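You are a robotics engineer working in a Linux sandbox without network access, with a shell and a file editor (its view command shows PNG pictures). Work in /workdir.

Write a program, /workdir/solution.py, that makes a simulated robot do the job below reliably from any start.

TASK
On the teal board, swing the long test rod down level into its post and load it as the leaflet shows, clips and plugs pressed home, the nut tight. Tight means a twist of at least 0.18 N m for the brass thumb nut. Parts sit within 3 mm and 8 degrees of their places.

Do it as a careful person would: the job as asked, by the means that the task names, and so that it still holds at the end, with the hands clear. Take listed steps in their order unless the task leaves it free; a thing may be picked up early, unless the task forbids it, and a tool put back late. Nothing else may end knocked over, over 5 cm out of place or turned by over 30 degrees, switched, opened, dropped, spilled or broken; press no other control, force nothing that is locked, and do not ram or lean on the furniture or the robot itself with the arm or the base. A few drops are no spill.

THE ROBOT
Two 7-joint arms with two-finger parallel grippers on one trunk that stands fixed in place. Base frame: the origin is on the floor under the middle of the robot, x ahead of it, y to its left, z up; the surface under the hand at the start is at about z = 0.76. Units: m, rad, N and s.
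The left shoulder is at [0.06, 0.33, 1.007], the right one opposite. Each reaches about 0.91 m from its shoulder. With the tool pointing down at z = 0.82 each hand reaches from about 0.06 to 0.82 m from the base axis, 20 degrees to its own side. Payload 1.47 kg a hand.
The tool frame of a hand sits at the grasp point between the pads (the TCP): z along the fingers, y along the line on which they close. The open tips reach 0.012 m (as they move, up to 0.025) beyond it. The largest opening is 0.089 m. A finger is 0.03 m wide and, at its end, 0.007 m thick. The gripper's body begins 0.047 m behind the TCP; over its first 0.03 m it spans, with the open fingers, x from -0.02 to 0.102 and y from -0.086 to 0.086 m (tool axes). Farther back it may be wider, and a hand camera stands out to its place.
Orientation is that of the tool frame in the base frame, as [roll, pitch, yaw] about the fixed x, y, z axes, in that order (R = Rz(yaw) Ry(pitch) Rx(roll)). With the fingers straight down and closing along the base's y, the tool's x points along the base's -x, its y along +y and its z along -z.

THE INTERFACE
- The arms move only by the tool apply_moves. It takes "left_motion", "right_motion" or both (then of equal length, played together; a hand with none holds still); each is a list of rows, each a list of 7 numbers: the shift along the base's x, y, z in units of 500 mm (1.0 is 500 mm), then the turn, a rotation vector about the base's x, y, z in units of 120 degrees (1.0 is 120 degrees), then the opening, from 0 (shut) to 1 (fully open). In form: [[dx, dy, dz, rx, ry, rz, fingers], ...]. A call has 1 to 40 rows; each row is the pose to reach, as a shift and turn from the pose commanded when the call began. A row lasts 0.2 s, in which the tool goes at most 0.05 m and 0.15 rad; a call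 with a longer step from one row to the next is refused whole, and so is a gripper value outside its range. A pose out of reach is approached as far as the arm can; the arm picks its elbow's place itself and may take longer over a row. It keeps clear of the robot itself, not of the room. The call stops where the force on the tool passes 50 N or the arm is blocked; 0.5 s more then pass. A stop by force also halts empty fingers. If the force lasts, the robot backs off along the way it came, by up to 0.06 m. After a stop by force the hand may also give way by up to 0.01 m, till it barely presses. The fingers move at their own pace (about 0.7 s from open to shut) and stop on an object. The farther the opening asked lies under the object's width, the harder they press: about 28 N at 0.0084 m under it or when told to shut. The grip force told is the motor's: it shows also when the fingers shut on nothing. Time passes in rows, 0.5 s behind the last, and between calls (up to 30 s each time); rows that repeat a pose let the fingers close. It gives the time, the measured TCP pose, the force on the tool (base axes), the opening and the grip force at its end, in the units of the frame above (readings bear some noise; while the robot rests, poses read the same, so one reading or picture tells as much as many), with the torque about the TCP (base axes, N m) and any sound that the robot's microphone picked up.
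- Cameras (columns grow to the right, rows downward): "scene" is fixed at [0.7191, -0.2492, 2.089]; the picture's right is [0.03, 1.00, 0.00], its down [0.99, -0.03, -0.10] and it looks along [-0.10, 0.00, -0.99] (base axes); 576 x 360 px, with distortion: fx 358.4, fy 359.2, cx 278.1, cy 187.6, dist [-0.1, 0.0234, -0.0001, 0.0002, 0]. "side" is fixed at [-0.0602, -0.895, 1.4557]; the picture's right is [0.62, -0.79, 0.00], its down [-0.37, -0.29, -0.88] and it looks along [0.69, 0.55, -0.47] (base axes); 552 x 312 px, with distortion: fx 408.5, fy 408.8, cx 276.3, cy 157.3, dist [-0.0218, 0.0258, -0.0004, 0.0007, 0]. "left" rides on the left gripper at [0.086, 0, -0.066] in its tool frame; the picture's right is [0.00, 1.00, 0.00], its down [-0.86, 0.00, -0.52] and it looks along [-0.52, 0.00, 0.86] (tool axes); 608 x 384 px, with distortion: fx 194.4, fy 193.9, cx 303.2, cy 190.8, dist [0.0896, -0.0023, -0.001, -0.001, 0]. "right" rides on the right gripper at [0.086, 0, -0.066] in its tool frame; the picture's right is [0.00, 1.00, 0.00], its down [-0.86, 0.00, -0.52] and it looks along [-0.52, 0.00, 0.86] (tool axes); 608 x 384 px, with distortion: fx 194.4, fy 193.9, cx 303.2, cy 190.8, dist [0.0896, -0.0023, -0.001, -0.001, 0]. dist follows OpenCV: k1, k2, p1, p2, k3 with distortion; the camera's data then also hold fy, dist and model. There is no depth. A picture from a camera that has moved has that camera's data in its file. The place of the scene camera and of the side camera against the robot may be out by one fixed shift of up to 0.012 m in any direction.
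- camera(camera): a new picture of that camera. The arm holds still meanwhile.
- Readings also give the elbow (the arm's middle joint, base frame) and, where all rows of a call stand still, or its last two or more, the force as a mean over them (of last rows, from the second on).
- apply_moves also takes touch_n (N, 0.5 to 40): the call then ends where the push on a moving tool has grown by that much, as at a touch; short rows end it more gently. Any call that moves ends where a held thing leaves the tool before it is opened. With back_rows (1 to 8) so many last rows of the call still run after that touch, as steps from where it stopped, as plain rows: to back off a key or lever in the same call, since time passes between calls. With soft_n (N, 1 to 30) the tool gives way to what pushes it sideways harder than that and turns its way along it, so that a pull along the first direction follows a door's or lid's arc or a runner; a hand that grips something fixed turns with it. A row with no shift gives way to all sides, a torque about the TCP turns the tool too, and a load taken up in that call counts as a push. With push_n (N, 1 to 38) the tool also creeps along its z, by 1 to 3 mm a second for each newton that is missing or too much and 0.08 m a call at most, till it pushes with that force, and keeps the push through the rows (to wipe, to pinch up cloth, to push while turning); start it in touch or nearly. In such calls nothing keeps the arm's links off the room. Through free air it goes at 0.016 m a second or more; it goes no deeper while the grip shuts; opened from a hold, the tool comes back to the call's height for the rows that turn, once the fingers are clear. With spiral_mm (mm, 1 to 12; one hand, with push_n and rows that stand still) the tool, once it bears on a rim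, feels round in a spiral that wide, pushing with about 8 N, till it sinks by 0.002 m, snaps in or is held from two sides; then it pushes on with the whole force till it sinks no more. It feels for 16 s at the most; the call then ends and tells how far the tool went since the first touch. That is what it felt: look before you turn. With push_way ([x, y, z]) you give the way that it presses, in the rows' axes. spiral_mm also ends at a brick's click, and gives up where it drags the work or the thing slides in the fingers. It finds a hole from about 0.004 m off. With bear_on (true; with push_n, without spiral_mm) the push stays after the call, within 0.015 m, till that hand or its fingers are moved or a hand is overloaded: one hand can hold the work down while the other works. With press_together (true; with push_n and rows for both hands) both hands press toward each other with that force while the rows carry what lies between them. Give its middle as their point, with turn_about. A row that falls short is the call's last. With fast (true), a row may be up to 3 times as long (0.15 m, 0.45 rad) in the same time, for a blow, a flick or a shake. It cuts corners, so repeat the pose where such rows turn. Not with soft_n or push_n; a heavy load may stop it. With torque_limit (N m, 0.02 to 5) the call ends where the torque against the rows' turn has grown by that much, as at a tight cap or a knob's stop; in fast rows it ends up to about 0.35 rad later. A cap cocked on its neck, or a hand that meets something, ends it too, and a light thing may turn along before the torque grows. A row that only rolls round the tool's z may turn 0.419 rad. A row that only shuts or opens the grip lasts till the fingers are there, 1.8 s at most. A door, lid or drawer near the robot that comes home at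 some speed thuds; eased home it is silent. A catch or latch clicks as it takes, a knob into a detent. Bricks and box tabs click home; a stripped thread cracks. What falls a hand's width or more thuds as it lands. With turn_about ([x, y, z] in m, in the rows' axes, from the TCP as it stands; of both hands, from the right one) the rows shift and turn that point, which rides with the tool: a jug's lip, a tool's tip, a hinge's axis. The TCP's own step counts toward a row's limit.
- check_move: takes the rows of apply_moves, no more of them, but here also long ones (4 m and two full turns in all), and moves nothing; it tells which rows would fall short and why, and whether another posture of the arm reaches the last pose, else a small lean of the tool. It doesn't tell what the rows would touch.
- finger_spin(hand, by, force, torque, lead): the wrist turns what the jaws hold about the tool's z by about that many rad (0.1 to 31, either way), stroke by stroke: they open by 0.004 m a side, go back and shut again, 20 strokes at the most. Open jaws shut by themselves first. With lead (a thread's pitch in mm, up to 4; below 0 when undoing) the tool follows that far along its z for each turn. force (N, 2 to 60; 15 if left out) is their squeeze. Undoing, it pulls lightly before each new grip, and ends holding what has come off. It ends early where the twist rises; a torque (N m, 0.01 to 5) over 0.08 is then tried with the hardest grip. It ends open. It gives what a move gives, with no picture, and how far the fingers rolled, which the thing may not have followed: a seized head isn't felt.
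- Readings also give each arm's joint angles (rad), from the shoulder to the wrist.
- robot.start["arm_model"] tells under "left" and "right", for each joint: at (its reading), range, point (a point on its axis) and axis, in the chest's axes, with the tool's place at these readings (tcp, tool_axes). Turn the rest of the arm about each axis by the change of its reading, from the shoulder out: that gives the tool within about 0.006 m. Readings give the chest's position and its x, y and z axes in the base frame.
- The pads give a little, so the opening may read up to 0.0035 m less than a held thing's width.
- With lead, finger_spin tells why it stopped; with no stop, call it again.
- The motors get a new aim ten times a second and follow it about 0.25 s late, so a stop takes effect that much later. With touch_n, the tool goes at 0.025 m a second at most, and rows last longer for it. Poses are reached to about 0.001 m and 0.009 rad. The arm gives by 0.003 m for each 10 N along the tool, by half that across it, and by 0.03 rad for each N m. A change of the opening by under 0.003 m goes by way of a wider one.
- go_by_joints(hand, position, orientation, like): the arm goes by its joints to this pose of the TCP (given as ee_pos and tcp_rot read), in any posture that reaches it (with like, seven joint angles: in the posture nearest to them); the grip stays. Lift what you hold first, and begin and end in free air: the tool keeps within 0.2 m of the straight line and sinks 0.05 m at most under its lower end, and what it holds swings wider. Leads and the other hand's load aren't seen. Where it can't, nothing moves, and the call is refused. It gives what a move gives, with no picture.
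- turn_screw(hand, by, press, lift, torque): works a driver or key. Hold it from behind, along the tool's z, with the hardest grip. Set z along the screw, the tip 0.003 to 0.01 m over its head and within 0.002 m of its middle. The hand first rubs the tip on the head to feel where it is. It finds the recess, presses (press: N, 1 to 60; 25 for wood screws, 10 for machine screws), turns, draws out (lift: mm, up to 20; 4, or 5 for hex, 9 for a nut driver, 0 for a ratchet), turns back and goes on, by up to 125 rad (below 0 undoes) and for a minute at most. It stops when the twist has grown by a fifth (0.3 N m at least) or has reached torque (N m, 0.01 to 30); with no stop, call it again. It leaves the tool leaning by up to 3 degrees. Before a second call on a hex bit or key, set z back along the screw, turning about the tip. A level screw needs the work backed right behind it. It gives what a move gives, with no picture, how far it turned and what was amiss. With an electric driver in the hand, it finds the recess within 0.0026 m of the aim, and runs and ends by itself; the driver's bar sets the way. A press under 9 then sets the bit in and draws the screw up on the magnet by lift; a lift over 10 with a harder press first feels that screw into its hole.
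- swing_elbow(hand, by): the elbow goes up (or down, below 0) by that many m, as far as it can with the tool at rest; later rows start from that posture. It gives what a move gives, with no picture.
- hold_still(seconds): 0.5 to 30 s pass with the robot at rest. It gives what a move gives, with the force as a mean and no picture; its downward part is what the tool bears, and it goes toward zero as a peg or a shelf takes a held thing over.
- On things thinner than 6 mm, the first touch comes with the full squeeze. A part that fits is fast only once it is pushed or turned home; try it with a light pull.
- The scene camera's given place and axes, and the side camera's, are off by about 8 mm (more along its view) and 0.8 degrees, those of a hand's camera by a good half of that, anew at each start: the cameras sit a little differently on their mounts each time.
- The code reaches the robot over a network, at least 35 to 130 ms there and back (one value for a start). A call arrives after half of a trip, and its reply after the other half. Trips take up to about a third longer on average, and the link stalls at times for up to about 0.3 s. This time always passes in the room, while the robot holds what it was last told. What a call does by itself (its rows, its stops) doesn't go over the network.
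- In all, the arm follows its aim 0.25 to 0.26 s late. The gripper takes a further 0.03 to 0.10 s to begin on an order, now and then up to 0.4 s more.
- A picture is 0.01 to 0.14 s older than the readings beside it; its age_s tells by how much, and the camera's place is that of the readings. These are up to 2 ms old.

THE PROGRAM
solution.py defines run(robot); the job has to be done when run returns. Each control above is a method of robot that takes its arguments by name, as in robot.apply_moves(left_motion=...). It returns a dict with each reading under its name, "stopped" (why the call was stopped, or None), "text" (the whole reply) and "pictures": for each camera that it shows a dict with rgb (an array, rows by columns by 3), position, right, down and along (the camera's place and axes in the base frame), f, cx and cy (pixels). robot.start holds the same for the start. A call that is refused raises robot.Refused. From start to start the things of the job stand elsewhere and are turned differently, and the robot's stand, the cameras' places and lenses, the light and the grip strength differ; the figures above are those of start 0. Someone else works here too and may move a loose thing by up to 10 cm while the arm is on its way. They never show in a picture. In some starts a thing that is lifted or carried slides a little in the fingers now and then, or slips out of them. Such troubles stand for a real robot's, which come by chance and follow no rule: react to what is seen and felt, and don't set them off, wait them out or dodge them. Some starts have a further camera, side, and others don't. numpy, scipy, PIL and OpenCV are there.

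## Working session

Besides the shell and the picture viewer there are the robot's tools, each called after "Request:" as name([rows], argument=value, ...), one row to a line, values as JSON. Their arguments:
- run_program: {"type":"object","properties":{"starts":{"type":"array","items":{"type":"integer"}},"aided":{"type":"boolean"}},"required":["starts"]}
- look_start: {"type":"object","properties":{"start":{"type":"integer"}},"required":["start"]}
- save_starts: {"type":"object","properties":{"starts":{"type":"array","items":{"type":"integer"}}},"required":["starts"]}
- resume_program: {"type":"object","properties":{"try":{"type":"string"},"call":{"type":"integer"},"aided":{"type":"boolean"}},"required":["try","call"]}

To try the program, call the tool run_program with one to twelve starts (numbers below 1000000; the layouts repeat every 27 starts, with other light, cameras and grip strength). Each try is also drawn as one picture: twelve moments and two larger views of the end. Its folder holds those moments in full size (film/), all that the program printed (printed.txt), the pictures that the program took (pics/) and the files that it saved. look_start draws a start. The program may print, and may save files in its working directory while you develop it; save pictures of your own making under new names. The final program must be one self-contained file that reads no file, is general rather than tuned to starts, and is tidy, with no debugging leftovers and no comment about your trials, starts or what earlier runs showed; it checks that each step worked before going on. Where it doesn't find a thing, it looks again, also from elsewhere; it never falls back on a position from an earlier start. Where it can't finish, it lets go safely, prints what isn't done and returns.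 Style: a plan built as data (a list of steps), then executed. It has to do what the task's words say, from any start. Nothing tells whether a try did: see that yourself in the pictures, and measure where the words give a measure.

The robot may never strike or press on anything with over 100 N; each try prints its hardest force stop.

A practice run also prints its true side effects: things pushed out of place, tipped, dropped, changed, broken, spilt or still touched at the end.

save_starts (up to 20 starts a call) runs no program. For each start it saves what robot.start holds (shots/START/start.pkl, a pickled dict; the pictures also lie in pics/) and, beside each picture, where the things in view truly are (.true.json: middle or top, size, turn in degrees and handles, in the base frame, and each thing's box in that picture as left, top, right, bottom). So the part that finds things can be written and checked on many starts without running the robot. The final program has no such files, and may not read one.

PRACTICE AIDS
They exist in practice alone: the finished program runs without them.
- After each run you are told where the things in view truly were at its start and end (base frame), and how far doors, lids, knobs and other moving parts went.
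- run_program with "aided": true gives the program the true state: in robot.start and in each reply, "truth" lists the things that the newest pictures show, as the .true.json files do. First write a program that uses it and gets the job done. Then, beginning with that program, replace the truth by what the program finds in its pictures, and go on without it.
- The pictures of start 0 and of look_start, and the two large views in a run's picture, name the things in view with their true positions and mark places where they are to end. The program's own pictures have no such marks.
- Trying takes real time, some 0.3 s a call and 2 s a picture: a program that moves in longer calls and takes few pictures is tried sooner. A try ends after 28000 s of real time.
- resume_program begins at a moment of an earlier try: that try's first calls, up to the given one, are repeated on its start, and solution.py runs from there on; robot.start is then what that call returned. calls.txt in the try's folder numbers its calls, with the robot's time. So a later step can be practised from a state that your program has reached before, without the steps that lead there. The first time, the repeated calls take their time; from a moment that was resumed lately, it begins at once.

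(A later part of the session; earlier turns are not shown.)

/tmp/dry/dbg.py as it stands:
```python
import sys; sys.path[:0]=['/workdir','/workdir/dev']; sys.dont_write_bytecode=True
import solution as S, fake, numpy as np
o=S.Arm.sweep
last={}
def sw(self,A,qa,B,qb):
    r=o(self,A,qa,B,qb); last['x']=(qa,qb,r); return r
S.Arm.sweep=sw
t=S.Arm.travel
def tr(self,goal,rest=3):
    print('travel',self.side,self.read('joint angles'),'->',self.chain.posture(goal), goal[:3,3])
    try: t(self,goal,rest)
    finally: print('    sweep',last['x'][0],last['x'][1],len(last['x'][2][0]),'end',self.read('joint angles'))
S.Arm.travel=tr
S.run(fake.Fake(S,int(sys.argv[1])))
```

```bash
cd /workdir; cat dev/s9_work.py
```

```text
# ---------------------------------------------------------------- doing the work

class Fitter(Bench):
    """The steps of the job. Each looks first at how things stand, so any of them can be tried again."""

    def is_home(self, part, T, above=0.0):
        """Whether a part is in its place, or no more than a given height straight above it."""
        home = self.board @ part.seat
        distance, angle = part.differ(T, shifted(home, Z * np.clip(T[2, 3] - home[2, 3], -0.002, above)))
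        return distance < 0.0025 and angle < (12 if above else 7)

    def back_off(self, arm, opening, way):
        arm.fingers(opening)
        arm.hold = None
        arm.straight(shifted(arm.tool, 0.04 * way), rest=2, touch_n=15)

    def confirm(self, arm, part):
        """Make sure that a part still lies where it was found."""
        picture = self.picture(arm, part)
        T = sharpen([picture], part, self.places[part], (0.001,) * 3 + (0.02,) * 3)
        if picture.sees(apply(T, part.shape.hull)).mean() > 0.4 and shown(picture, part, T) < 0.4:
            raise Trouble(f"the {part.name} is no longer where it was")

    def approach(self, arm, tool, width, part=None, leeway=0.0035):
        """Bring the open fingers round something, and shut them on it."""
        self.park(self.other(arm))
        arm.prepare(width + 2 * FINGER_PLAY)
        arm.travel(tool @ pose([0, 0, -0.05]))
        try:
            if part:
                self.confirm(arm, part)
            arm.settle(tool @ pose([0, 0, -0.05]), 0.5 * MM)
            if arm.straight(tool, rest=3, touch_n=4) is None:
                arm.settle(tool)
            if part:
                self.confirm(arm, part)
            if apart(arm.tool, tool)[0] > 0.003:
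                arm.failures.append(tool)
                raise Trouble("something is in the fingers' way")
            arm.fingers(0)
            if not -leeway < arm.opening - width < 0.0035:
                arm.failures.append(tool)
                raise Trouble(f"the fingers shut to {arm.opening / MM:.0f} mm instead of {width / MM:.0f}")
        except Trouble:
            self.back_off(arm, width + 2 * FINGER_PLAY, -tool[:3, 2])
            raise

    def pick(self, part, arm, grasp):
        self.approach(arm, self.places[part] @ grasp.tool, grasp.width, part, 0.7 * grasp.width if grasp.rough else 0.0035)
        start, planned = self.places.pop(part), inverse(grasp.tool) @ pose(grasp.tool[:3, 3])
        miss = offset(planned, inverse(arm.tool) @ start @ pose(grasp.tool[:3, 3]))
        T = nudged(planned, miss * [1, 0, 1, 0, 1, 0]) @ pose(-grasp.tool[:3, 3])
        arm.hold = Hold(part, T, arm.opening if grasp.rough else grasp.width, grasp.rough)
        self.rise(arm, 0.022 + part.entry * (part.differ(start, self.board @ part.seat)[0] < part.entry), 0.005)
        self.check_hold(arm)

    def rise(self, arm, most, step):
        """Go straight up, as far as there is room."""
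        hand, boxes = arm.tool @ hand_boxes(arm.opening), self.boxes()
        least = min(MM, gaps(hand, boxes).min())
        heights = itertools.takewhile(lambda h: gaps(shifted(hand, h * Z), boxes).min() >= least, np.arange(0.006, most + MM, 0.004))
        arm.straight(shifted(arm.tool, max(heights, default=0.004) * Z), step=step, rest=2)

    def still_held(self, arm):
        """Raise if the part has turned to another width in the fingers, or has left them and must lie somewhere below."""
        hold = arm.hold
        if arm.emptied:
            below, arm.hold = resting(hold.part, self.board, (arm.tool @ hold.T)[None])[0], None
            arm.fingers(hold.width)
            self.rise(arm, 0.07, 0.02)
            self.places[hold.part] = below
            raise Trouble(f"the {hold.part.name} slipped out of the fingers")
        if abs(arm.opening - hold.width) > 0.005 and not hold.rough:
            hold.width, hold.rough = arm.opening, True
            raise Trouble(f"the {hold.part.name} has turned in the fingers")

    def carry(self, arm, tool):
        """Take the held part to a tool pose, slowly and low over the board, so that it could not fall far."""
        try:
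            arm.travel(tool, preferred=functools.partial(low_ways, arm, self.board))
        finally:
            self.still_held(arm)

    def check_hold(self, arm):
        """See how the part sits between the pads now; returns how far it is from where it was thought to be."""
        self.still_held(arm)
        if arm.hold.rough:
            return 0.0
        part, picture = arm.hold.part, self.picture(arm)
        expected = picture.carrier @ arm.hold.T
        T = fit_in_hand(picture, part, expected)
        if shown(picture, part, T) < 0.4:
            return 0.0
        arm.hold.T = inverse(picture.carrier) @ T
        return np.linalg.norm(apply(T, part.shape.hull) - apply(expected, part.shape.hull), axis=1).max()

    def hover(self, arm, goal, height):
        """Bring the held part to a height above a goal pose; returns the tool's pose for the goal itself."""
        for _ in range(4):
            tool = goal @ inverse(arm.hold.T)
            above = shifted(tool, height * Z)
            distance, angle = apart(arm.tool, above)
            if distance > 0.006 or angle > 6:
                if gaps(shifted(tool, (arm.hold.part.proud + 0.004) * Z) @ hand_boxes(arm.opening), self.boxes()).min() < 0:
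                    raise Trouble(f"the {arm.hold.part.name} sits badly in the fingers")
                self.carry(arm, above)
            arm.settle(above)
            if self.check_hold(arm) < 0.0015:
                tool = goal @ inverse(arm.hold.T)
                arm.settle(shifted(tool, height * Z))
                return tool
        raise Trouble(f"the {arm.hold.part.name} does not stay put in the fingers")

    def lower(self, arm, depth):
        """Go straight down to a height, or till the touch."""
        arm.straight(shifted(arm.tool, Z * (depth - arm.tool[2, 3])), step=0.005, rest=2, touch_n=3)
        self.still_held(arm)

    def let_go(self, arm):
        part, T = arm.hold.part, arm.tool @ arm.hold.T
        self.back_off(arm, arm.opening + 2 * FINGER_PLAY, Z)
        self.places[part] = T

    def set_down(self, arm, goal):
        self.lower(arm, self.hover(arm, goal, 0.02 if arm.hold.rough else 0.012)[2, 3] - 0.003)
        self.let_go(arm)

    def put_aside(self, arm):
        """Put down what a hand holds, however it sits in the fingers."""
        self.still_held(arm)
        part, boxes = arm.hold.part, self.boxes()
        turns = part.rests + [pose(R=(arm.tool @ arm.hold.T)[:3, :3])]
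        stops = [(3.0 * (T is turns[-1]), stop) for spot in free_spots(self.board, boxes) for T in turns
                 for stop in alike(part, put_down(part, self.board, spot, [T]))]
        options = [(cost + lean_cost((stop @ inverse(arm.hold.T))[2, 2]), [shifted(stop, 0.012 * Z) @ inverse(arm.hold.T)]) for cost, stop in stops]
        self.carry(arm, choose([arm], options, arm.hold.width, boxes)[1][0])
        self.lower(arm, arm.tool[2, 3] - 0.02)
        self.let_go(arm)

    def insert(self, arm, goal):
        """Put the held part into its place, feeling for the way in, and press it as far home as this grip allows.

        Returns whether it was heard to snap in.
        """
        part, clicks = arm.hold.part, arm.clicks
        for aside in (0.0, 0.004, -0.004):
            tool = self.hover(arm, shifted(goal, -part.proud * Z), part.entry + 0.007)
            if aside:
                arm.settle(shifted(arm.tool, aside * unit(np.cross(tool[:3, 1], Z))))
            self.lower(arm, tool[2, 3] + part.proud - 0.002)
            if arm.tool[2, 3] - tool[2, 3] > part.proud + 0.0025 and arm.clicks == clicks:
                arm.push(12, spiral_mm=4)
                self.still_held(arm)
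            if arm.tool[2, 3] - tool[2, 3] < max(part.proud + 0.003, part.entry / 2) or arm.clicks > clicks:
                break
            arm.straight(shifted(arm.tool, Z * (tool[2, 3] + part.entry + 0.007 - arm.tool[2, 3])), rest=2)
        else:
            raise Trouble(f"the {part.name} does not go in")
        if part.push and not part.proud:
            arm.push(part.push, 1.6)
        self.let_go(arm)
        return arm.clicks > clicks

    def seen_in_seat(self, arm, part, heights):
        """Whether a picture from where the hand is shows a part in its place, or at one of these heights above it."""
        picture = self.picture(arm, part)
        T = in_seat([picture], part, self.board, heights)
        if shown(picture, part, T) < 0.6:
            return False
        self.places[part] = T
        return True

    def press(self, part):
        """Press a part home from above with shut fingers."""
        top = apply(self.board @ part.seat, [0, 0, part.shape.hull[:, 2].max()])
        options = [((lean / 15) ** 2, [pose(top + 0.012 * Z) @ attitude(yaw, lean) @ pose([0, 0, -tip_reach(0)])])
                   for yaw in range(0, 360, 15) for lean in (0, 8, -8, 16, -16)]
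        arm, (tool,) = choose(self.arms, options, 0.0, self.boxes(part), 0.0)
        self.park(self.other(arm))
        arm.prepare(0.0)
        arm.travel(shifted(tool, 0.01 * Z))
        clicks = arm.clicks
        arm.straight(shifted(tool, -0.014 * Z), step=0.005, rest=2, touch_n=4)
        arm.push(part.push, 4.0)
        tips = apply(arm.tool, [[x, 0, tip_reach(0)] for x in (-0.01, 0.01)])
        arm.straight(shifted(arm.tool, 0.04 * Z), rest=2)
        if arm.clicks == clicks and abs(tips[:, 2].min() - top[2]) > 0.002:
            raise Trouble(f"the {part.name} is not pressed home")
        if not self.seen_in_seat(arm, part, [0.0]) and not self.is_home(part, self.find(part)):
            raise Trouble(f"the {part.name} has not stayed in its place")

    def fit(self, part):
        """Bring a part to its place, by way of fresh grips where one won't do, and see that it is home."""
        play, snapped = (part.entry - 0.003 if part.push or part.proud else 0.0), False
        for _ in range(7):
            if self.is_home(part, self.find(part), play):
                break
            carry, direct = plan_move(self.arms, part, self.places[part], self.board, self.boxes(part))
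            if carry is None:
                raise Trouble(f"no hand can get at the {part.name}")
            self.pick(part, carry.arm, carry.grasp)
            if not direct:
                self.set_down(carry.arm, carry.goal)
                continue
            snapped = self.insert(carry.arm, carry.goal)
            if self.seen_in_seat(carry.arm, part, [0.0] if snapped else np.arange(0, play + MM, MM)):
                break
        else:
            raise Trouble(f"the {part.name} is not in its place")
        if part.push and (part.proud or not snapped):
            self.press(part)

    def see_rod(self):
        tip = apply(self.rod(self.rod_angle), [0, 0.27, 0])
        for distance in (0.13, 0.25):
            angle = self.measure_rod(self.look(ROD_END, tip, distance, lambda yaws, ways: 6 * (1 + ways[:, 0])))
            if angle is not None:
                self.rod_angle = angle
                return angle
        raise Trouble("the rod's end is not in view")

    def lead_rod(self, start):
        """Take the rod beyond the post, lead it down its arc and press it in; or, if no arm can, lead it most of the way."""
        def tools(grip, first, last, count):
            return [self.rod(angle) @ grip for angle in np.linspace(first, last, count)]
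        options = [(2 * lean_cost(grip[2, 2]) + 3 * bool(end), tools(grip, start, end, 6)) for grip, end in rod_grips(start)]
        arm, chosen = choose(self.arms, options, ROD_WIDTH, self.boxes(ROD_END))
        grip = inverse(self.rod(start)) @ chosen[0]
        self.approach(arm, chosen[0], ROD_WIDTH)
        stopped = arm.follow(tools(grip, start, min(start, OVER_POST), 24), rest=2, soft_n=15)
        if not stopped and np.allclose(chosen[-1], self.rod(0) @ grip):
            arm.follow(tools(grip, min(start, OVER_POST), -0.8, 10), rest=2, touch_n=8)
            if apart(arm.tool, chosen[-1])[0] < 0.012:
                arm.push(10, 1.6)
        self.rod_angle = min(np.arange(0, 60, 0.5), key=lambda angle: apart(self.rod(angle) @ grip, arm.tool)[0])
        self.back_off(arm, ROD_WIDTH + 2 * FINGER_PLAY, -arm.tool[:3, 2])

    def swing_rod(self):
        angle = self.see_rod()
        for _ in range(3):
            self.lead_rod(angle)
            angle = self.see_rod()
            if abs(angle) <= 0.5:
                self.rod_angle = 0.0
                return
        raise Trouble("the rod is not level in its post")

    def resists(self, arm, torque):
        """Whether the thing between the open fingers bears this twist when they turn it on with their hardest grip."""
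        opening, back = arm.order, np.outer(np.arange(1, 9) / 10, np.r_[0, 0, 0, Z])
        arm.rows(back[[3, 7, 7]])
        arm.fingers(0)
        stopped = arm.rows(-back, torque_limit=torque)
        arm.fingers(opening)
        return "torque" in (stopped or "")

    def tighten_nut(self):
        """Take the nut squarely from above and run it down the pin till it is tight."""
        if not self.is_home(NUT, self.places.get(NUT, np.eye(4)), NUT.entry - 0.003):
            self.fit(NUT)
        width = NUT.holds[0][1] * MM
        lowest = apply(self.board @ NUT.seat, Z * (0.0055 + tip_reach(width)))
        first = lowest + Z * np.clip(self.places[NUT][2, 3] - NUT.seat[2, 3], 0, NUT.proud)
        arm, (tool,) = choose(self.arms, [(0.0, [pose(first) @ attitude(yaw)]) for yaw in range(0, 360, 15)], width, self.boxes(NUT))
        self.approach(arm, tool, width)
        arm.push(6)
        arm.order, tight = width + 2 * FINGER_PLAY, 0
        for _ in range(7):
            arm.reply = self.robot.finger_spin(hand=arm.side, by=8 if tight else 20, force=15, torque=NUT_TORQUE, lead=NUT_PITCH)
            arm.straight(pose([*lowest[:2], max(lowest[2], arm.tool[2, 3])], arm.tool[:3, :3]), rest=2)
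            tight = tight + 1 if self.resists(arm, TIGHT) else 0
            if tight == 2:
                break
        self.back_off(arm, arm.order, Z)
        self.places[NUT] = self.board @ NUT.seat
        if not self.is_home(NUT, self.find(NUT)) or tight < 2:
            raise Trouble("the nut is not tight on the weights")

    def clear_hands(self):
        for arm in self.arms:
            if arm.hold:
                with contextlib.suppress(Trouble):
                    self.put_aside(arm)
            if arm.hold:
                self.lower(arm, TABLE)
                self.let_go(arm)

    def withdraw(self):
        for arm in sorted(self.arms, key=lambda arm: arm.tool[2, 3]):
            self.park(arm)


NUT_TORQUE, TIGHT, NUT_PITCH = 0.3, 0.21, 1.25
TRIES = 10
PLAN = [("find the board and the parts", Fitter.survey),
        ("press the rest post into its socket", Fitter.fit, POST),
        ("swing the rod down into the post", Fitter.swing_rod),
        ("clip the bubble level onto the rod", Fitter.fit, LEVEL),
        ("clip the saddle onto the rod's end", Fitter.fit, SADDLE),
        ("put the large weight on the saddle", Fitter.fit, LARGE),
        ("put the medium weight on it", Fitter.fit, MEDIUM),
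        ("put the small weight on it", Fitter.fit, SMALL),
        ("put the thumb nut on the pin", Fitter.fit, NUT),
        ("tighten the thumb nut", Fitter.tighten_nut),
        ("press the power plug into its socket", Fitter.fit, PLUG),
        ("take the hands clear", Fitter.withdraw)]


def attempt(fitter, title, step, *arguments):
    for _ in range(TRIES):
        try:
            step(fitter, *arguments)
            print("done:", title)
            return True
        except (Trouble, fitter.robot.Refused) as trouble:
            print(f"trouble ({title}): {trouble}")
            with contextlib.suppress(Trouble):
                fitter.clear_hands()
    return False


def run(robot):
    fitter = Fitter(robot)
    for i, step in enumerate(PLAN):
        if not attempt(fitter, *step):
            print("NOT DONE:", "; ".join(title for title, *_ in PLAN[i:-1]) or step[0])
            if fitter.board is not None:
                attempt(fitter, *PLAN[-1])
            return
```

```bash
cd /workdir; cat dev/s7_eyes.py; cat dev/dbg.py; cat dev/r2.py dev/r3.py
```

```text
# ---------------------------------------------------------------- finding the board

BOARD_FACE = Shape([block((280, 660), (0, 0), (771.7, 772))], spacing=5)


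def planar(T, x):
    return nudged(T, np.array([x[0], x[1], 0, 0, 0, x[2]]))


def spot_board(pictures):
    """The board's rough pose: the rectangle that holds most of the teal that the pictures show. None if there is too little."""
    cell, best = 0.005, (0.0, None)
    u, v = np.meshgrid(np.arange(-80, 81) * cell, np.arange(-150, 151) * cell, indexing="ij")
    for yaw in range(-20, 21, 2):
        frame = pose([0.55, 0, 0]) @ turn(Z, yaw)
        ground = apply(frame, np.stack([u, v, np.full(u.shape, BOARD_TOP)], -1))
        teal = np.zeros(u.shape, np.float32)
        for picture in pictures:
            at = picture.project(ground)
            teal = np.maximum(teal, sample(TEAL(picture), at) * picture.inside(at))
        inside, around = (cv2.boxFilter(teal, -1, (133 + rim, 57 + rim), normalize=False, borderType=cv2.BORDER_CONSTANT)
                          for rim in (0, 8))
        score = (2 * inside - around) / (133 * 57)
        i = np.unravel_index(np.argmax(score), score.shape)
        best = max(best, (score[i], frame @ pose([u[i], v[i], 0])), key=lambda item: item[0])
    if best[0] < 0.3:
        return None
    x = align([(p, BOARD_FACE) for p in pictures], lambda x, i: inverse(pictures[i].camera) @ planar(best[1], x),
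              [0.02, 0.02, 0.05], (8, 5, 3), TEAL)
    return planar(best[1], x)


def spot_leaflet(pictures, board):
    """The leaflet's pose in the board's frame, from the grey plate printed in its corner. None if that isn't seen."""
    shifts = np.arange(-48, 49, 3) * MM
    poses = np.array([planar(LEAFLET, x) for x in itertools.product(shifts, shifts, np.radians(np.arange(-12, 13, 2)))])
    inwards = PRINT.points.mean(0) - PRINT.points[::2]
    inwards = unit(inwards - PRINT.tangents[::2] * (inwards * PRINT.tangents[::2]).sum(1, keepdims=True)) * 3.5 * MM
    contrast, count = np.zeros(len(poses)), np.full(len(poses), 20.0)
    for picture in pictures:
        local = np.float32(inverse(picture.camera) @ board @ poses)
        dark, light = (np.float32(PRINT.points[::2] + s * inwards) @ local[:, :3, :3].swapaxes(1, 2) + local[:, None, :3, 3] for s in (1, -1))
        at, beside, shade = picture.pixels(dark), picture.pixels(light), np.log(colours(picture)[2] + 0.05)
        seen = (dark[..., 2] > 0.05) & (sample(depths(picture), at) > 0.1)
        contrast += (np.clip(sample(shade, beside) - sample(shade, at), -0.5, 0.5) * seen).sum(1)
        count += seen.sum(1)
    best = poses[np.argmax(contrast / count)]
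    if (contrast / count).max() < 0.2:
        return None
    views = [(p, PRINT) for p in pictures if apply(inverse(p.camera) @ board @ best, PRINT.points)[:, 2].min() > 0.05]
    return planar(best, align(views, lambda x, i: inverse(views[i][0].camera) @ board @ planar(best, x), [0.005, 0.005, 0.05], (3, 2, 1.5)))


# ---------------------------------------------------------------- looking at the bench

OVERVIEWS = [("right", (-90, -90), (-0.15, 0.2), -90), ("right", (-30, -290), (0.1, -0.1), -180),
             ("right", (100, -260), (0.0, -0.45), -270), ("left", (-90, 130), (-0.15, -0.2), 90),
             ("left", (-20, 300), (0.1, 0.1), 180), ("left", (130, 130), (-0.1, 0.4), 270)]
OTHER_VIEWS = [("right", (0, -380), (-0.3, 0.0), -90), ("right", (135, -170), (0.0, -0.9), -270),
               ("right", (-40, -60), (-0.5, 0.0), -60), ("left", (40, 400), (-0.3, 0.0), 90),
               ("left", (150, -40), (0.0, 0.9), 270), ("left", (20, 100), (-0.5, 0.0), 60),
               ("left", (100, 290), (-0.2, -0.2), 130)]


def around(point):
    return point + np.random.default_rng(0).normal(0, 0.005, (100, 3))


class Bench:
    """The arms, their cameras, and what is known of the things on the table."""

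    def __init__(self, robot):
        self.robot = robot
        self.arms = self.left, self.right = [Arm(robot, side, self.obstacles) for side in ("left", "right")]
        self.mounts = {arm: CAMERA_MOUNT for arm in self.arms}
        self.board = None
        self.easel = LEAFLET @ EASEL_AT_MOST
        self.rod_angle = ROD_RAISED
        self.places = {}

    def other(self, arm):
        return self.left if arm is self.right else self.right

    def rod(self, angle):
        return self.board @ PIVOT @ turn(X, angle)

    def boxes(self, without=None):
        """Boxes round all that stands still, leaving out one part or the rod."""
        solids = [self.board @ np.concatenate([MOTOR, ROOM, [self.easel], BOARD.cores[0], PEGS])]
        solids += [[arm.chain.column for arm in self.arms]]
        solids += [] if without is ROD_END else [self.rod(self.rod_angle) @ np.array(ROD_BOXES)]
        return np.concatenate(solids + [T @ part.solids for part, T in self.places.items() if part is not without])

    def obstacles(self, arm):
        return np.concatenate([self.boxes(), self.other(arm).body()])

    def furnish(self, picture, subject=None):
        picture.furnish(np.concatenate([picture.hand, self.boxes(subject)]), [(BOARD, self.board), (RISER_LEG, self.board)])

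    def picture(self, arm, subject=None):
        """A picture from a hand's camera. The tool's place is the mean of the two readings that tell it."""
        data = self.robot.camera(camera=arm.side)["pictures"][arm.side]
        told = pose(data["position"], axes_from(data["along"], np.array(data["down"]))) @ inverse(CAMERA_MOUNT)
        tool = nudged(told, offset(told, arm.tool) / 2)
        picture = Picture(data, tool, lambda: self.mounts[arm])
        picture.arm, picture.hand = arm, tool @ hand_boxes(arm.opening)[:11]
        if self.board is None:
            picture.furnish(picture.hand, [])
        else:
            self.furnish(picture, subject)
        return picture

    def park(self, arm):
        if not arm.parked:
            arm.travel(arm.home, rest=0)

    def viewpoints(self, arms, subject, target, distance, rating):
        """(arm, tool pose) pairs from which a camera has a free view of a point, the best first.

        rating(yaws, ways) gives the cost of each hand yaw with its way from the point to the camera.
        """
        grid = np.array(list(itertools.product(range(0, 360, 20), (-30, -15, 0, 15, 30, 50, 70), (4, 16, 30), (1, 1.25, 1.6, 2.1))))
        tools = np.array([attitude(yaw, lean) for yaw, lean in grid[:, :2]])
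        cameras, off = tools @ CAMERA_MOUNT, np.radians(grid[:, 2:3])
        ways = cameras[:, :3, 1] * np.sin(off) - cameras[:, :3, 2] * np.cos(off)
        eyes = target + ways * distance * grid[:, 3:]
        tools[:, :3, 3] = eyes - cameras[:, :3, 3]
        base = rating(grid[:, 0], ways) + 3 * (grid[:, 3] - 1) + (grid[:, 1] / 60) ** 2 + (grid[:, 2] / 45) ** 2
        boxes, walls, queue = self.boxes(), self.boxes(subject), []
        rim = target + 0.016 * np.array([X, -X, Y, -Y, 0.3 * Z]) + 0.004 * Z
        covered = hidden(rim, rim[-1] + MM * Z, walls)
        for i in np.argsort(base):
            while queue and queue[0][0] < base[i]:
                yield queue.pop(0)[1:]
            cost = base[i] + 6 * (hidden(rim, eyes[i], walls) & ~covered).mean()
            if cost > base[i] + 3 or gaps(tools[i] @ hand_boxes(FULL_OPENING), boxes, 0.02).min() < 1.2 * MARGIN:
                continue
            for arm in arms:
                q = arm.chain.posture(tools[i])
                if q is not None and gaps(arm.chain.link_boxes(q), boxes).min() > 1.2 * MARGIN:
                    effort = 0.25 * np.abs(q - arm.read("joint angles")).max() + 3 * max(0.0, 0.3 - arm.chain.slack(q))
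                    effort += np.linalg.norm(target[:2] - arm.chain.points[0, :2]) + 0.3 * (not self.other(arm).parked)
                    queue = sorted(queue + [(cost + effort, arm, tools[i])], key=lambda item: item[0])
        yield from (item[1:] for item in queue)

    def look(self, subject, target, distance, rating, arms=None):
        """A picture of a point from the best viewpoint that a hand can get to."""
        for arm, tool in itertools.islice(self.viewpoints(arms or self.arms, subject, target, distance, rating), 6):
            try:
                self.park(self.other(arm))
                arm.prepare(FULL_OPENING)
                arm.travel(tool)
            except Trouble:
                continue
            return self.picture(arm, subject)
        raise Trouble("no camera could be brought to a view")

    def overviews(self, views, subject=None):
        """Wide pictures, each given as (hand, point on the board in mm, slant of the view, yaw of the hand)."""
        pictures = []
        for side, point, slant, yaw in views:
            def rating(yaws, ways):
                return 12 * (1 - ways @ unit([*slant, 1])) + 4 * (1 - np.cos(np.radians(yaws - yaw)))
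            target = apply(self.board, [point[0] * MM, point[1] * MM, BOARD_TOP])
            with contextlib.suppress(Trouble):
                pictures.append(self.look(subject, target, 0.28, rating, [getattr(self, side)]))
        return pictures

    def calibrate(self, pictures):
        """Fit the board's pose and both camera mounts to the board's edges in the pictures."""
        for shape, reaches, layer in [(BOARD_FACE, (10, 6, 4, 3), TEAL), (BOARD, (3, 2, 1.5, 1.5), None)]:
            board, known = self.board, {arm: offset(CAMERA_MOUNT, self.mounts[arm]) for arm in self.arms}

            def mount(x, arm):
                return nudged(CAMERA_MOUNT, known[arm] + (x[3:9] if arm is self.left else x[9:]))

            x = align([(p, shape) for p in pictures],
                      lambda x, i: inverse(pictures[i].carrier @ mount(x, pictures[i].arm)) @ planar(board, x),
                      [0.01, 0.01, 0.03] + ([0.008] * 3 + [0.012] * 3) * 2, reaches, layer)
            self.board, self.mounts = planar(board, x), {arm: mount(x, arm) for arm in self.arms}

    def survey(self):
        """Find the board, set the cameras right by it, and see roughly where everything lies."""
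        self.board, self.mounts = None, {arm: CAMERA_MOUNT for arm in self.arms}
        first = [self.picture(arm) for arm in self.arms]
        self.board = spot_board(first)
        if self.board is None:
            self.board = spot_board(first + [Picture(self.robot.camera(camera="scene")["pictures"]["scene"])])
        if self.board is None:
            for arm in self.arms:
                arm.straight(shifted(arm.tool, 0.04 * (Z + arm.sign * Y)), rest=2)
            raise Trouble("the teal board is not in view")
        self.places = {POST: self.board @ POST_IN_HOLDER}
        pictures = self.overviews(OVERVIEWS)
        if len(pictures) < 4:
            raise Trouble("the board could not be seen from enough sides")
        self.calibrate(first + pictures)
        self.places = {POST: self.board @ POST_IN_HOLDER}
        for picture in pictures:
            picture.furnish(picture.hand, [])
        leaflet = spot_leaflet([p for p in pictures if p.arm is self.left], self.board)
        self.easel = self.easel if leaflet is None else leaflet @ EASEL
        for picture in pictures:
            self.furnish(picture)
        for part in (LEVEL, MEDIUM, SMALL, NUT, PLUG, LARGE, SADDLE):
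            guess = self.likeliest(pictures, part, None, [])
            if guess is not None:
                self.places[part] = guess

    def spots(self, pictures, part, near=None, misses=()):
        """Where on the table, or within some 15 cm of a point, the pictures hint at a part."""
        area = TABLE_AREA
        if near is not None:
            area = [np.clip(c, low, high) + np.array([-0.15, 0.15]) for c, (low, high) in zip(apply(inverse(self.board), near), area)]
        taken = [apply(T, other.middle) for other, T in self.places.items() if other is not part]
        return likely_spots(pictures, part, self.board, area, taken + list(misses))

    def likeliest(self, pictures, part, near, tried):
        """The pose that wide pictures suggest for a part, outside of other things and away from the points tried; or None."""
        for _ in range(4):
            spots = self.spots(pictures, part, near, tried)
            if len(spots) == 0:
                break
            guess = search(pictures, part, self.board, spots)[0]
            tried.append(apply(guess, part.middle))
            if gaps(guess @ part.solids, self.board @ np.r_[MOTOR, ROOM, [self.easel]]).min() > -0.006:
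                return guess
        return None

    def leads(self, part):
        """Poses worth a close look: the last known one, then what ever wider searches turn up."""
        searches, misses = [(OVERVIEWS, None), (OTHER_VIEWS, None)], []
        if part in self.places:
            yield self.places[part]
            near = apply(self.places[part], part.middle)
            x, y, _ = apply(inverse(self.board), near) / MM
            side, sign = ("left", 1) if near[1] > 0 else ("right", -1)
            searches.insert(0, ([(side, (x, y), (-0.3, 0), 90 * sign), (side, (x, y), (0, 0.4 * sign), 240 * sign)], near))
        for views, near in searches:
            pictures = self.overviews(views, part)
            for _ in range(2 if near is not None else 3):
                guess = self.likeliest(pictures, part, near, misses)
                if guess is not None and max(shown(picture, part, guess) for picture in pictures) > 0.45:
                    yield guess

    def inspect(self, part, guess):
        """A part's exact pose, from two close pictures of the place where it is thought to be. None if it isn't there."""
        for _ in range(2):
            self.places[part], middle = guess, apply(guess, part.middle)
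            first = self.look(part, middle, 0.13, lambda yaws, ways: 8 * (ways[:, 2] - 0.85) ** 2)
            guess = best_fit([first], part, self.board, around(middle), guess)
            if shown(first, part, guess) < 0.75:
                guess = best_fit([first], part, self.board, np.r_[self.spots([first], part, middle), around(middle)], guess)
            if shown(first, part, guess) < 0.55:
                return None
            if np.linalg.norm(apply(guess, part.middle) - middle) < 0.03:
                break
        self.places[part], middle = guess, apply(guess, part.middle)
        edge_on = guess[:3, 2] * (part is NUT and abs(guess[2, 2]) < 0.8)

        def rating(yaws, ways):
            return 8 * (ways[:, 2] - 0.7) ** 2 + 6 * np.maximum(0, ways @ unit(first.eye - middle) - 0.55) + 10 * np.abs(ways @ edge_on)
        pictures = [first, self.look(part, middle, 0.13, rating)]
        T = best_fit(pictures, part, self.board, around(middle), guess)
        clear = [shown(picture, part, T) for picture in pictures]
        if min(clear) < (0.5 if part.colour else 0.68) or np.mean(clear) < 0.7:
            return None
        return label_on_top(pictures, part, T) if part in WEIGHTS else T

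    def find(self, part):
        for guess in self.leads(part):
            with contextlib.suppress(Trouble):
                T = self.inspect(part, guess)
                if T is not None:
                    self.places[part] = T
                    return T
        self.places.pop(part, None)
        raise Trouble(f"the {part.name} is nowhere to be seen")

    def measure_rod(self, picture):
        """The rod's angle, from its free end in a picture."""
        angles = np.arange(-2, 60, 0.1)
        poses = np.array([self.rod(angle) for angle in angles])
        best = np.argmax(match([picture], ROD_END, poses, 0.8 * MM)[0])
        return angles[best] if shown(picture, ROD_END, poses[best]) > 0.6 else None


# ================================================================ DEV ONLY
import pickle, time, traceback
np.set_printoptions(precision=2, suppress=True, linewidth=200)
_S = {'f': None, 'n': 0, 't': 0.0, 'calls': 0, 'log': []}
def _rel(part, T):
    f = _S['f']; c = apply(inverse(f.board) @ T, part.middle) * 1000; d, a = part.differ(T, f.board @ part.seat) if part.seat is not None else (1, 0)
    if d < .02: return 'seat+%s a%.1f' % ((apply(T, part.middle) - apply(f.board @ part.seat, part.middle)) * 1000, a)
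    return '%s tilt %.0f' % (c.round(), np.degrees(np.arccos(np.clip(T[2, 2], -1, 1))))
_TRUE = {'rest post': 'forked rest post', 'bubble level': 'clip-on bubble level', 'large weight': 'large test weight', 'medium weight': 'medium test weight', 'small weight': 'small test weight', 'thumb nut': 'brass thumb nut', 'power plug': 'power link plug', 'weight saddle': 'weight saddle'}
def _true(part, T, axes=np.eye(3)):
    t = [t for t in _S.get('truth') or [] if t['name'] == _TRUE.get(part.name)]
    return 'TRUE-est %s tilt %+.0f' % (((t[0]['centre'] - apply(T, part.middle)) @ axes * 1000).round(1), t[0].get('tilt', 0) - np.degrees(np.arccos(min(1, T[2, 2])))) if t else ''
_print = print
def _say(*a):
    with open('debug.txt', 'a') as out: _print('  [%.0f #%d p%d]' % (_S['t'], _S['calls'], _S['n']), *a, file=out)
def print(*a):
    with open('debug.txt', 'a') as out: _print(*a, file=out)
    if not a[0].startswith('done'): _print(*[str(x)[:150] if 'Traceback' not in str(x) else x for x in a], flush=True)
def _wrap(owner, name, after):
    old = getattr(owner, name) if isinstance(owner, type) else globals()[name]
    def new(*a, **k):
        r = old(*a, **k); after(r, *a, **k); return r
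    setattr(owner, name, new) if isinstance(owner, type) else globals().__setitem__(name, new)
def _state(f):
    return {'board': f.board, 'easel': f.easel, 'rod': f.rod_angle, 'places': {p.name: T for p, T in f.places.items()}, 'mounts': {a.side: m for a, m in f.mounts.items()},
            'hold': {a.side: a.hold and (a.hold.part.name, a.hold.T, a.hold.width, a.hold.rough) for a in f.arms}, 'order': {a.side: a.order for a in f.arms},
            'reply': {a.side: {k: v for k, v in a.reply.items() if k not in ('pictures', 'arm_model')} for a in f.arms}, 'calls': _S['calls']}
def _picture(p, f, arm, subject=None):
    _S['calls'] += 1; _S['n'] += 1; p.number = _S['n']
    _S['log'].append(dict(_state(f), n=_S['n'], side=arm.side, subject=subject and subject.name, carrier=p.carrier, hand=p.hand, blockers=p.blockers, fits=[], truth=_S.get('truth'),
                          jpg=cv2.imencode('.png', np.uint8(p.rgb))[1], focal=p.focal, centre=p.centre, lens=p.lens))
def _shown(r, p, part, T):
    if hasattr(p, 'number'): _S['log'][p.number - 1]['fits'].append((part.name, T, r))
def _rows(r, arm, twists, **k):
    _S['calls'] += 1; _S['t'] = arm.reply.get('time', 0)
    extra = [l for l in arm.reply['text'].splitlines() if not l.startswith(('left_', 'right_', 'time', 'chest', 'left joints', 'right joints')) and l.strip()]
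    if r or 'push_n' in k or any('heard' in l for l in extra):
        h = arm.hold
        _say(arm.side, {a: b for a, b in k.items() if a != 'push_way'}, 'F', arm.read('wrist_force'), 'w%.1f' % (arm.opening * 1000), _rel(h.part, arm.tool @ h.T) if h else (arm.tool[:3, 3] - _S['f'].board[:3, 3]) * 1000, '|', ' / '.join(extra)[:260])
_wrap(Bench, 'picture', _picture); _wrap(None, 'shown', _shown); _wrap(Arm, 'rows', _rows)
def _last(k): return ','.join('%.2f' % e['fits'][-1][2] for e in _S['log'][-k:] if e['fits'])
_wrap(Bench, 'survey', lambda r, f: _say('board', f.board[:2, 3] * 1000, *['%s %s;' % (p.name[-6:], _rel(p, T)) for p, T in f.places.items()]))
_wrap(Bench, 'inspect', lambda r, f, part, g: _say('inspect', part.name, _rel(part, g), '->', r is not None and _rel(part, r), _last(2), _true(part, g if r is None else r)))
_wrap(Bench, 'measure_rod', lambda r, f, p: _say('rod', r, _last(1)))
_wrap(None, 'plan_move', lambda r, *a: r[0] and _say('plan', 'ROUGH' * r[0].grasp.rough, r[0].arm.side, '%.1f' % r[0].cost, np.round(r[0].grasp.kind, 3), 'direct' if r[1] else 'stage ' + _rel(a[1], r[0].goal)))
_wrap(Fitter, 'check_hold', lambda r, f, arm: _say('hold moved %.1f' % (r * 1000), _last(1), 'w%.1f' % (arm.opening * 1000), _true(arm.hold.part, arm.tool @ arm.hold.T, arm.tool[:3, :3])))
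_wrap(Fitter, 'seen_in_seat', lambda r, f, arm, part, h: _say('seen in seat', r, _rel(part, f.places[part]), _last(1), _true(part, f.places[part])))
_wrap(Fitter, 'resists', lambda r, f, arm, t: _S.__setitem__('calls', _S['calls'] + 1) or _say('resists', r, [t['yaw'] for t in _S['f'].robot.camera(camera=arm.side).get('truth') or [] if 'nut' in t['name']], 'J7', arm.read('joint angles')[6]))
_wrap(Fitter, 'confirm', lambda r, f, arm, part: _say('confirm', _last(1)))
_wrap(Fitter, 'is_home', lambda r, f, part, T, above=0: part.differ(T, f.board @ part.seat)[0] < .02 and _say('home?', part.name, r, _rel(part, T), _last(1)))
_init = Bench.__init__
def _new_init(f, robot):
    _S['f'] = f
    if RESUME:
        robot.start['arm_model'] = pickle.load(open('/workdir/shots/%d/start.pkl' % RESUME['layout'], 'rb'))['arm_model']
    _init(f, robot)
    spin, cam = robot.finger_spin, robot.camera
    def camera(**k):
        r = cam(**k); _S['truth'] = r.get('truth'); return r
    robot.camera = camera
    def finger_spin(**k):
        r = spin(**k); _S['calls'] += 1
        _say('spin', (np.array(r[k['hand'] + '_ee_pos']) - f.board[:3, 3]) * 1000, ' / '.join(l for l in r['text'].splitlines() if not l.startswith(('left_', 'right_', 'time', 'chest', 'left joints', 'right joints')))[:260]); return r
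    robot.finger_spin = finger_spin
    if RESUME:
        e = pickle.load(open(RESUME['log'], 'rb'))[RESUME['picture'] - 1]; by = {p.name: p for p in PARTS}
        f.board, f.easel, f.rod_angle, f.places = e['board'], e['easel'], e['rod'], {by[n]: T for n, T in e['places'].items()}
        for a in f.arms:
            f.mounts[a], a.order = e['mounts'][a.side], e['order'][a.side]; h = e['hold'][a.side]; a.hold = h and Hold(by[h[0]], *h[1:])
        _S['calls'] = e['calls']
Bench.__init__ = _new_init
RESUME = None
_run = run
def run(robot):
    if RESUME: PLAN[:] = PLAN[RESUME['step']:RESUME.get('until')]
    try: _run(robot)
    except Exception: print(traceback.format_exc())
    finally: pickle.dump(_S['log'], open('log.pk', 'wb'))
"""r2.py k : replan all logged carries"""
exec(open('/workdir/dev/lg.py').read().split("if __name__")[0])
import time
used = []
old = Arm.passable
def passable(self, path, q, boxes):
    r = old(self, path, q, boxes); used.append(r); return r
Arm.passable = passable
def carries(pattern):
    for run in sorted(glob.glob(f'/workdir/runs/{pattern}/log.pk'))[int(sys.argv[1])::2]:
        L = pickle.load(open(run, 'rb')); name = run.split('/')[-2]
        for e, g in zip(L, L[1:]):
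            s = e['side']
            if g['side'] == s and e['hold'][s] and g['hold'][s] and apart(e['carrier'], g['carrier'])[0] > .02: yield name, e, g
only = sys.argv[3:]
for name, e, g in carries(sys.argv[2]):
    if only and f'{name[-3:]}:{e["n"]}' not in only: continue
    f = bench(e, int(name.split('start')[1])); arm = getattr(f, e['side']); part = arm.hold.part; used.clear(); t = time.time()
    path = arm.route(g['carrier'], functools.partial(low_ways, arm, f.board))
    if path is None: print(name, e['n'], part.name, 'NONE'); continue
    P = np.array([apply(T @ arm.hold.T, part.middle) for T in finer(path, LOADED_STEP)]); R = fall_risk(f.board, P); loc = apply(inverse(f.board), P) * 1000
    print(f'{name[-3:]}:{e["n"]}', part.name[:8].replace(' ', '_'), e['side'][0], 'LOW' if any(used) else 'FALLBACK', len(used), 'rows', len(P), 'risk sum %.1f max %.2f minx %.0f maxz %.0f' % (R.sum(), R.max(), loc[:, 0].min(), loc[:, 2].max()), 'slack %.2f' % arm.chain.slack(arm.read('joint angles')), '%.0fs' % (time.time() - t), flush=True)
exec(open('/workdir/dev/lg.py').read().split("if __name__")[0])
for name, ns in [('018_start166', [76]), ('018_start171', [23]), ('021_start185', [22, 72]), ('018_start167', [22, 77]), ('018_start170', [41, 48, 55, 62, 71]), ('018_start172', [22, 84]), ('018_start186', [22]), ('021_start188', [45, 59])]:
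    L = getlog(name)
    for n in ns:
        for e in L[n - 1:n + 1]:
            f = bench(e, int(name.split('start')[1])); arm = getattr(f, e['side']); q = arm.read('joint angles'); p = arm.chain.posture(arm.tool)
            if p is None: print(name[-3:], e['n'], q, None); continue
            a, b = arm.chain.forward(q)[1], arm.chain.forward(p)[1]
            print(name[-3:], e['n'], e['side'][0], q, 'ideal', p, 'elbow', ((a[3] - b[3]) * 1000).round(), 'wrist %.0f' % (np.linalg.norm(a[4] - b[4]) * 1000))
print(arm.chain.low, arm.chain.high)
```

```bash
cd /workdir; python3 dev/r3.py; cat dev/lg.py; ls runs | tail -30; cat runs/021_start188/calls.txt | head -20
```

```text
166 76 r [-0.19  0.31  1.07  2.31 -0.42  0.73  1.98] ideal [ 0.87  0.15  0.    2.32 -0.01  0.67  1.67] elbow [ 59. -49. -11.] wrist 23
166 77 r [-0.52  0.59  1.35  2.32 -0.78  0.92  0.32] ideal [ 0.79  0.14  0.    2.37 -0.03  0.7  -0.22] elbow [ 111. -107.  -46.] wrist 41
171 23 r [ 1.01  0.96 -1.13  1.57  0.66  1.3   1.97] ideal [ 0.21  0.59  0.    1.6  -0.2   1.15  2.5 ] elbow [-27. 146. -67.] wrist 39
171 24 r [ 1.19  0.57 -0.58  1.59  0.18  0.87  0.61] ideal [ 0.74  0.5  -0.02  1.59 -0.21  0.87  0.85] elbow [-39.  46.  -9.] wrist 19
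185 22 r [ 0.35  0.33 -0.2   2.24  2.18  0.49 -2.48] ideal [ 0.19  0.32 -0.03  2.23  2.19  0.45 -2.52] elbow [-3. 14. -0.] wrist 3
185 23 r [-1.08 -0.79  1.86  2.2  -0.19  0.15  1.28] ideal [ 0.93  0.29 -0.03  2.07 -1.42  0.67  2.06] elbow [-140.  111.  -71.] wrist 57
185 72 l [-1.16 -0.27  2.13  2.47 -0.98  0.69 -0.78] ideal [ 0.94  0.15  0.05  2.44 -1.18  0.88 -0.66] elbow [-54. -34.  -7.] wrist 8
185 73 l [-1.2  -0.7   2.09  2.18 -0.49  0.21  1.59] ideal [ 1.04  0.39 -0.07  2.08 -1.33  0.62  2.1 ] elbow [-117.  -74.  -43.] wrist 38
167 22 r [ 0.67  0.22 -1.06  2.3   0.36  1.    0.21] ideal [-0.37  0.11 -0.    2.31  0.15  0.96  0.38] elbow [20. 49. -5.] wrist 12
167 23 r [ 1.84  0.06 -1.39  2.29 -0.13  0.6  -2.58] ideal [ 0.46  0.01  0.    2.29 -0.22  0.61 -2.51] elbow [-7. 14. -0.] wrist 5
167 77 l [ 2.75 -0.98 -1.87  2.3   0.7  -0.11 -1.85] ideal [ 0.73  0.39  0.01  2.18  1.78  0.67 -2.38] elbow [ 135.  156. -103.] wrist 40
167 78 l [ 1.55  1.06 -0.7   1.19  0.04  0.78 -1.93] ideal [ 1.2   0.94 -0.1   1.16 -0.63  0.88 -1.62] elbow [-63. -27. -23.] wrist 24
170 41 l [ 1.73  0.54 -1.22  2.16  0.67  0.9  -1.47] ideal [ 0.58  0.2  -0.    2.2   0.    0.74 -1.  ] elbow [ -70. -112.  -35.] wrist 36
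170 42 l [ 1.39  0.85 -1.5   1.87  0.89  1.32 -0.37] ideal [ 0.22  0.21 -0.    1.94  0.    0.99  0.22] elbow [ -18. -185.  -85.] wrist 45
170 48 l [ 1.93  1.28 -1.62  2.25  1.31  1.43 -0.78] ideal [ 0.54  0.13 -0.    2.36 -0.    0.65  0.07] elbow [-125. -234. -197.] wrist 63
170 49 l [ 1.38  1.08 -1.72  1.79  1.06  1.59 -0.72] ideal [ 0.23  0.17 -0.    1.88 -0.    1.09 -0.03] elbow [   0. -218. -135.] wrist 52
170 55 l [ 1.58  1.25 -1.71  2.52  1.27  1.39 -1.02] ideal [-0.04 -0.1  -0.    2.64  0.01  0.61 -0.14] elbow [  26. -277. -197.] wrist 65
170 56 l [ 1.36  1.14 -1.75  1.78  1.1   1.64 -0.74] ideal [ 0.23  0.18  0.    1.87 -0.01  1.1  -0.03] elbow [   5. -222. -148.] wrist 52
170 62 l [ 0.98  1.3  -1.56  2.04  1.33  1.44 -0.17] ideal [-0.24  0.3  -0.    2.15 -0.    0.69  0.64] elbow [  68. -239. -187.] wrist 60
170 63 l [ 1.37  1.1  -1.73  1.78  1.08  1.62 -0.72] ideal [ 0.22  0.17 -0.    1.87  0.    1.1  -0.03] elbow [   3. -219. -139.] wrist 52
170 71 l [ 1.78  1.59 -1.74  1.75  1.57  1.74 -1.11] ideal [ 0.78  0.47 -0.    1.86 -0.    0.81 -0.37] elbow [-140. -172. -236.] wrist 55
170 72 l [ 1.26  1.46 -1.98  1.77  1.38  1.94 -0.56] ideal [ 0.23  0.16  0.    1.89 -0.    1.08  0.23] elbow [  36. -239. -228.] wrist 59
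172 22 r [ 1.02  0.72 -0.96  2.05  0.38  0.36  0.7 ] ideal [ 0.16  0.43 -0.1   2.01 -0.81  0.48  1.54] elbow [-18. 138. -44.] wrist 62
172 23 r [ 1.03  0.22 -0.44  2.13 -0.52  0.42  1.05] ideal [ 0.65  0.21 -0.04  2.12 -0.67  0.46  1.16] elbow [-14.  19.  -1.] wrist 8
172 84 l [-1.09 -1.18  1.98  2.14 -0.06 -0.12  1.41] ideal [ 1.1   0.55 -0.09  1.98 -1.82  0.7   2.46] elbow [-181.  -96. -130.] wrist 76
172 85 l [ 0.6   0.79  0.51  1.48 -1.07  0.91 -1.52] ideal [ 1.06  0.72 -0.12  1.53 -0.58  0.68 -1.74] elbow [ 64.  42. -12.] wrist 17
186 22 r [ 1.87  1.51 -1.65  2.05  1.36  1.38  0.47] ideal [ 0.63  0.28 -0.02  2.14 -0.4   0.68  1.56] elbow [-143.  219. -244.] wrist 79
186 23 r [ 1.53  1.26 -1.64  1.74  1.32  1.33 -0.23] ideal [ 0.48  0.35 -0.02  1.84 -0.17  0.72  0.58] elbow [ -70.  208. -166.] wrist 61
188 45 l [-1.16 -0.21  1.33  2.57  0.36  0.64  2.1 ] ideal [ 0.14 -0.05 -0.    2.59  0.02  0.6   2.35] elbow [ -8. -59.  -6.] wrist 19
188 46 l [-0.67  0.28  0.99  1.88 -0.26  1.11  0.14] ideal [ 0.22  0.17 -0.    1.88  0.    1.09 -0.04] elbow [15. 56. -7.] wrist 15
188 59 l [-0.73  0.29  1.07  2.33 -0.4   0.71 -2.2 ] ideal [ 0.34  0.14 -0.    2.34  0.    0.66 -2.5 ] elbow [ 25.  69. -10.] wrist 22
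188 60 l [-0.5  -0.14  0.67  2.6   0.14  0.66 -2.05] ideal [ 0.16 -0.11 -0.    2.61 -0.    0.65 -1.94] elbow [ -5. -27.  -1.] wrist 9
[-3.05 -2.02 -3.05 -0.05 -3.05 -1.66 -3.05] [3.05 2.06 3.05 3.16 3.05 3.11 3.05]
"""lg.py RUN n n n ... : crops of logged pictures with their last fit -> view/a.png"""
exec(open('/workdir/dev/tools.py').read())
np.set_printoptions(precision=2, suppress=True, linewidth=200)
BY = {p.name: p for p in PARTS + [ROD_END]}
def getlog(run): return pickle.load(open(glob.glob(f'/workdir/runs/{run}*/log.pk')[-1], 'rb'))
def pic(e):
    m = e['mounts'][e['side']]
    p = Picture({'rgb': cv2.imdecode(e['jpg'], 1), 'position': [0, 0, 0], 'along': Z, 'down': Y, 'f': e['focal'][0], 'fy': e['focal'][1], 'cx': e['centre'][0], 'cy': e['centre'][1], 'dist': e['lens']}, e['carrier'], lambda: m)
    p.hand = e['hand']; p.furnish(e['blockers'], [] if e['board'] is None else [(BOARD, e['board']), (RISER_LEG, e['board'])]); return p
def bench(e, layout):
    start = pickle.load(open(f'/workdir/shots/{layout % 27}/start.pkl', 'rb'))
    f = Fitter(types.SimpleNamespace(start=start)); f.board, f.easel, f.rod_angle, f.places = e['board'], e['easel'], e['rod'], {BY[n]: T for n, T in e['places'].items()}
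    for a in f.arms:
        f.mounts[a], a.order, a.reply = e['mounts'][a.side], e['order'][a.side], e['reply'][a.side]; h = e['hold'][a.side]; a.hold = h and Hold(BY[h[0]], h[1], h[2], len(h) > 3 and h[3])
    return f
if __name__ == '__main__':
    L = getlog(sys.argv[1]); ims = []; full = sys.argv[2] == 'full'
    for n in sys.argv[2 + full:]:
        e = L[int(n) - 1]; p = pic(e); fits = [(BY[f[0]], f[1]) for f in e['fits'][-1:]]
        if full or not fits: ims.append(label(draw(p, [(q.shape, T) for q, T in fits], zoom=1 if full else .5, size=None), f'p{n}')); continue
        part, T = fits[0]; c = apply(T, part.middle); size = int(np.clip(2.6 * np.linalg.norm(part.shape.hull - part.middle, axis=1).max() * 194 / np.linalg.norm(p.eye - c) * 1.15, 60, 300))
        ims += [label(draw(p, it, c, (size, size), zoom=300 / size), f'p{n} {e["fits"][-1][2]:.2f}') for it in ([], [(part.shape, T)])]
    cv2.imwrite('/workdir/view/a.png', grid(ims, 3 if full else 6))
017_start149
017_start152
017_start153
017_start155
017_start157
017_start159
018_start166
018_start167
018_start168
018_start170
018_start171
018_start172
018_start174
018_start175
018_start181
018_start184
018_start186
018_start187
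019_start167
020_start167
021_start162
021_start164
021_start169
021_start177
021_start178
021_start179
021_start183
021_start185
021_start188
021_start202
1 0.1 s camera
2 0.3 s camera
3 6.2 s apply_moves
4 10.0 s apply_moves
5 13.9 s apply_moves
6 14.1 s camera
7 18.5 s apply_moves
8 18.6 s camera
9 22.7 s apply_moves
10 22.8 s camera
11 27.9 s apply_moves
12 29.2 s apply_moves
13 32.8 s apply_moves
14 33.0 s camera
15 37.5 s apply_moves
16 37.6 s camera
17 42.0 s apply_moves
18 42.2 s camera
19 62.6 s apply_moves
20 67.5 s apply_moves
```

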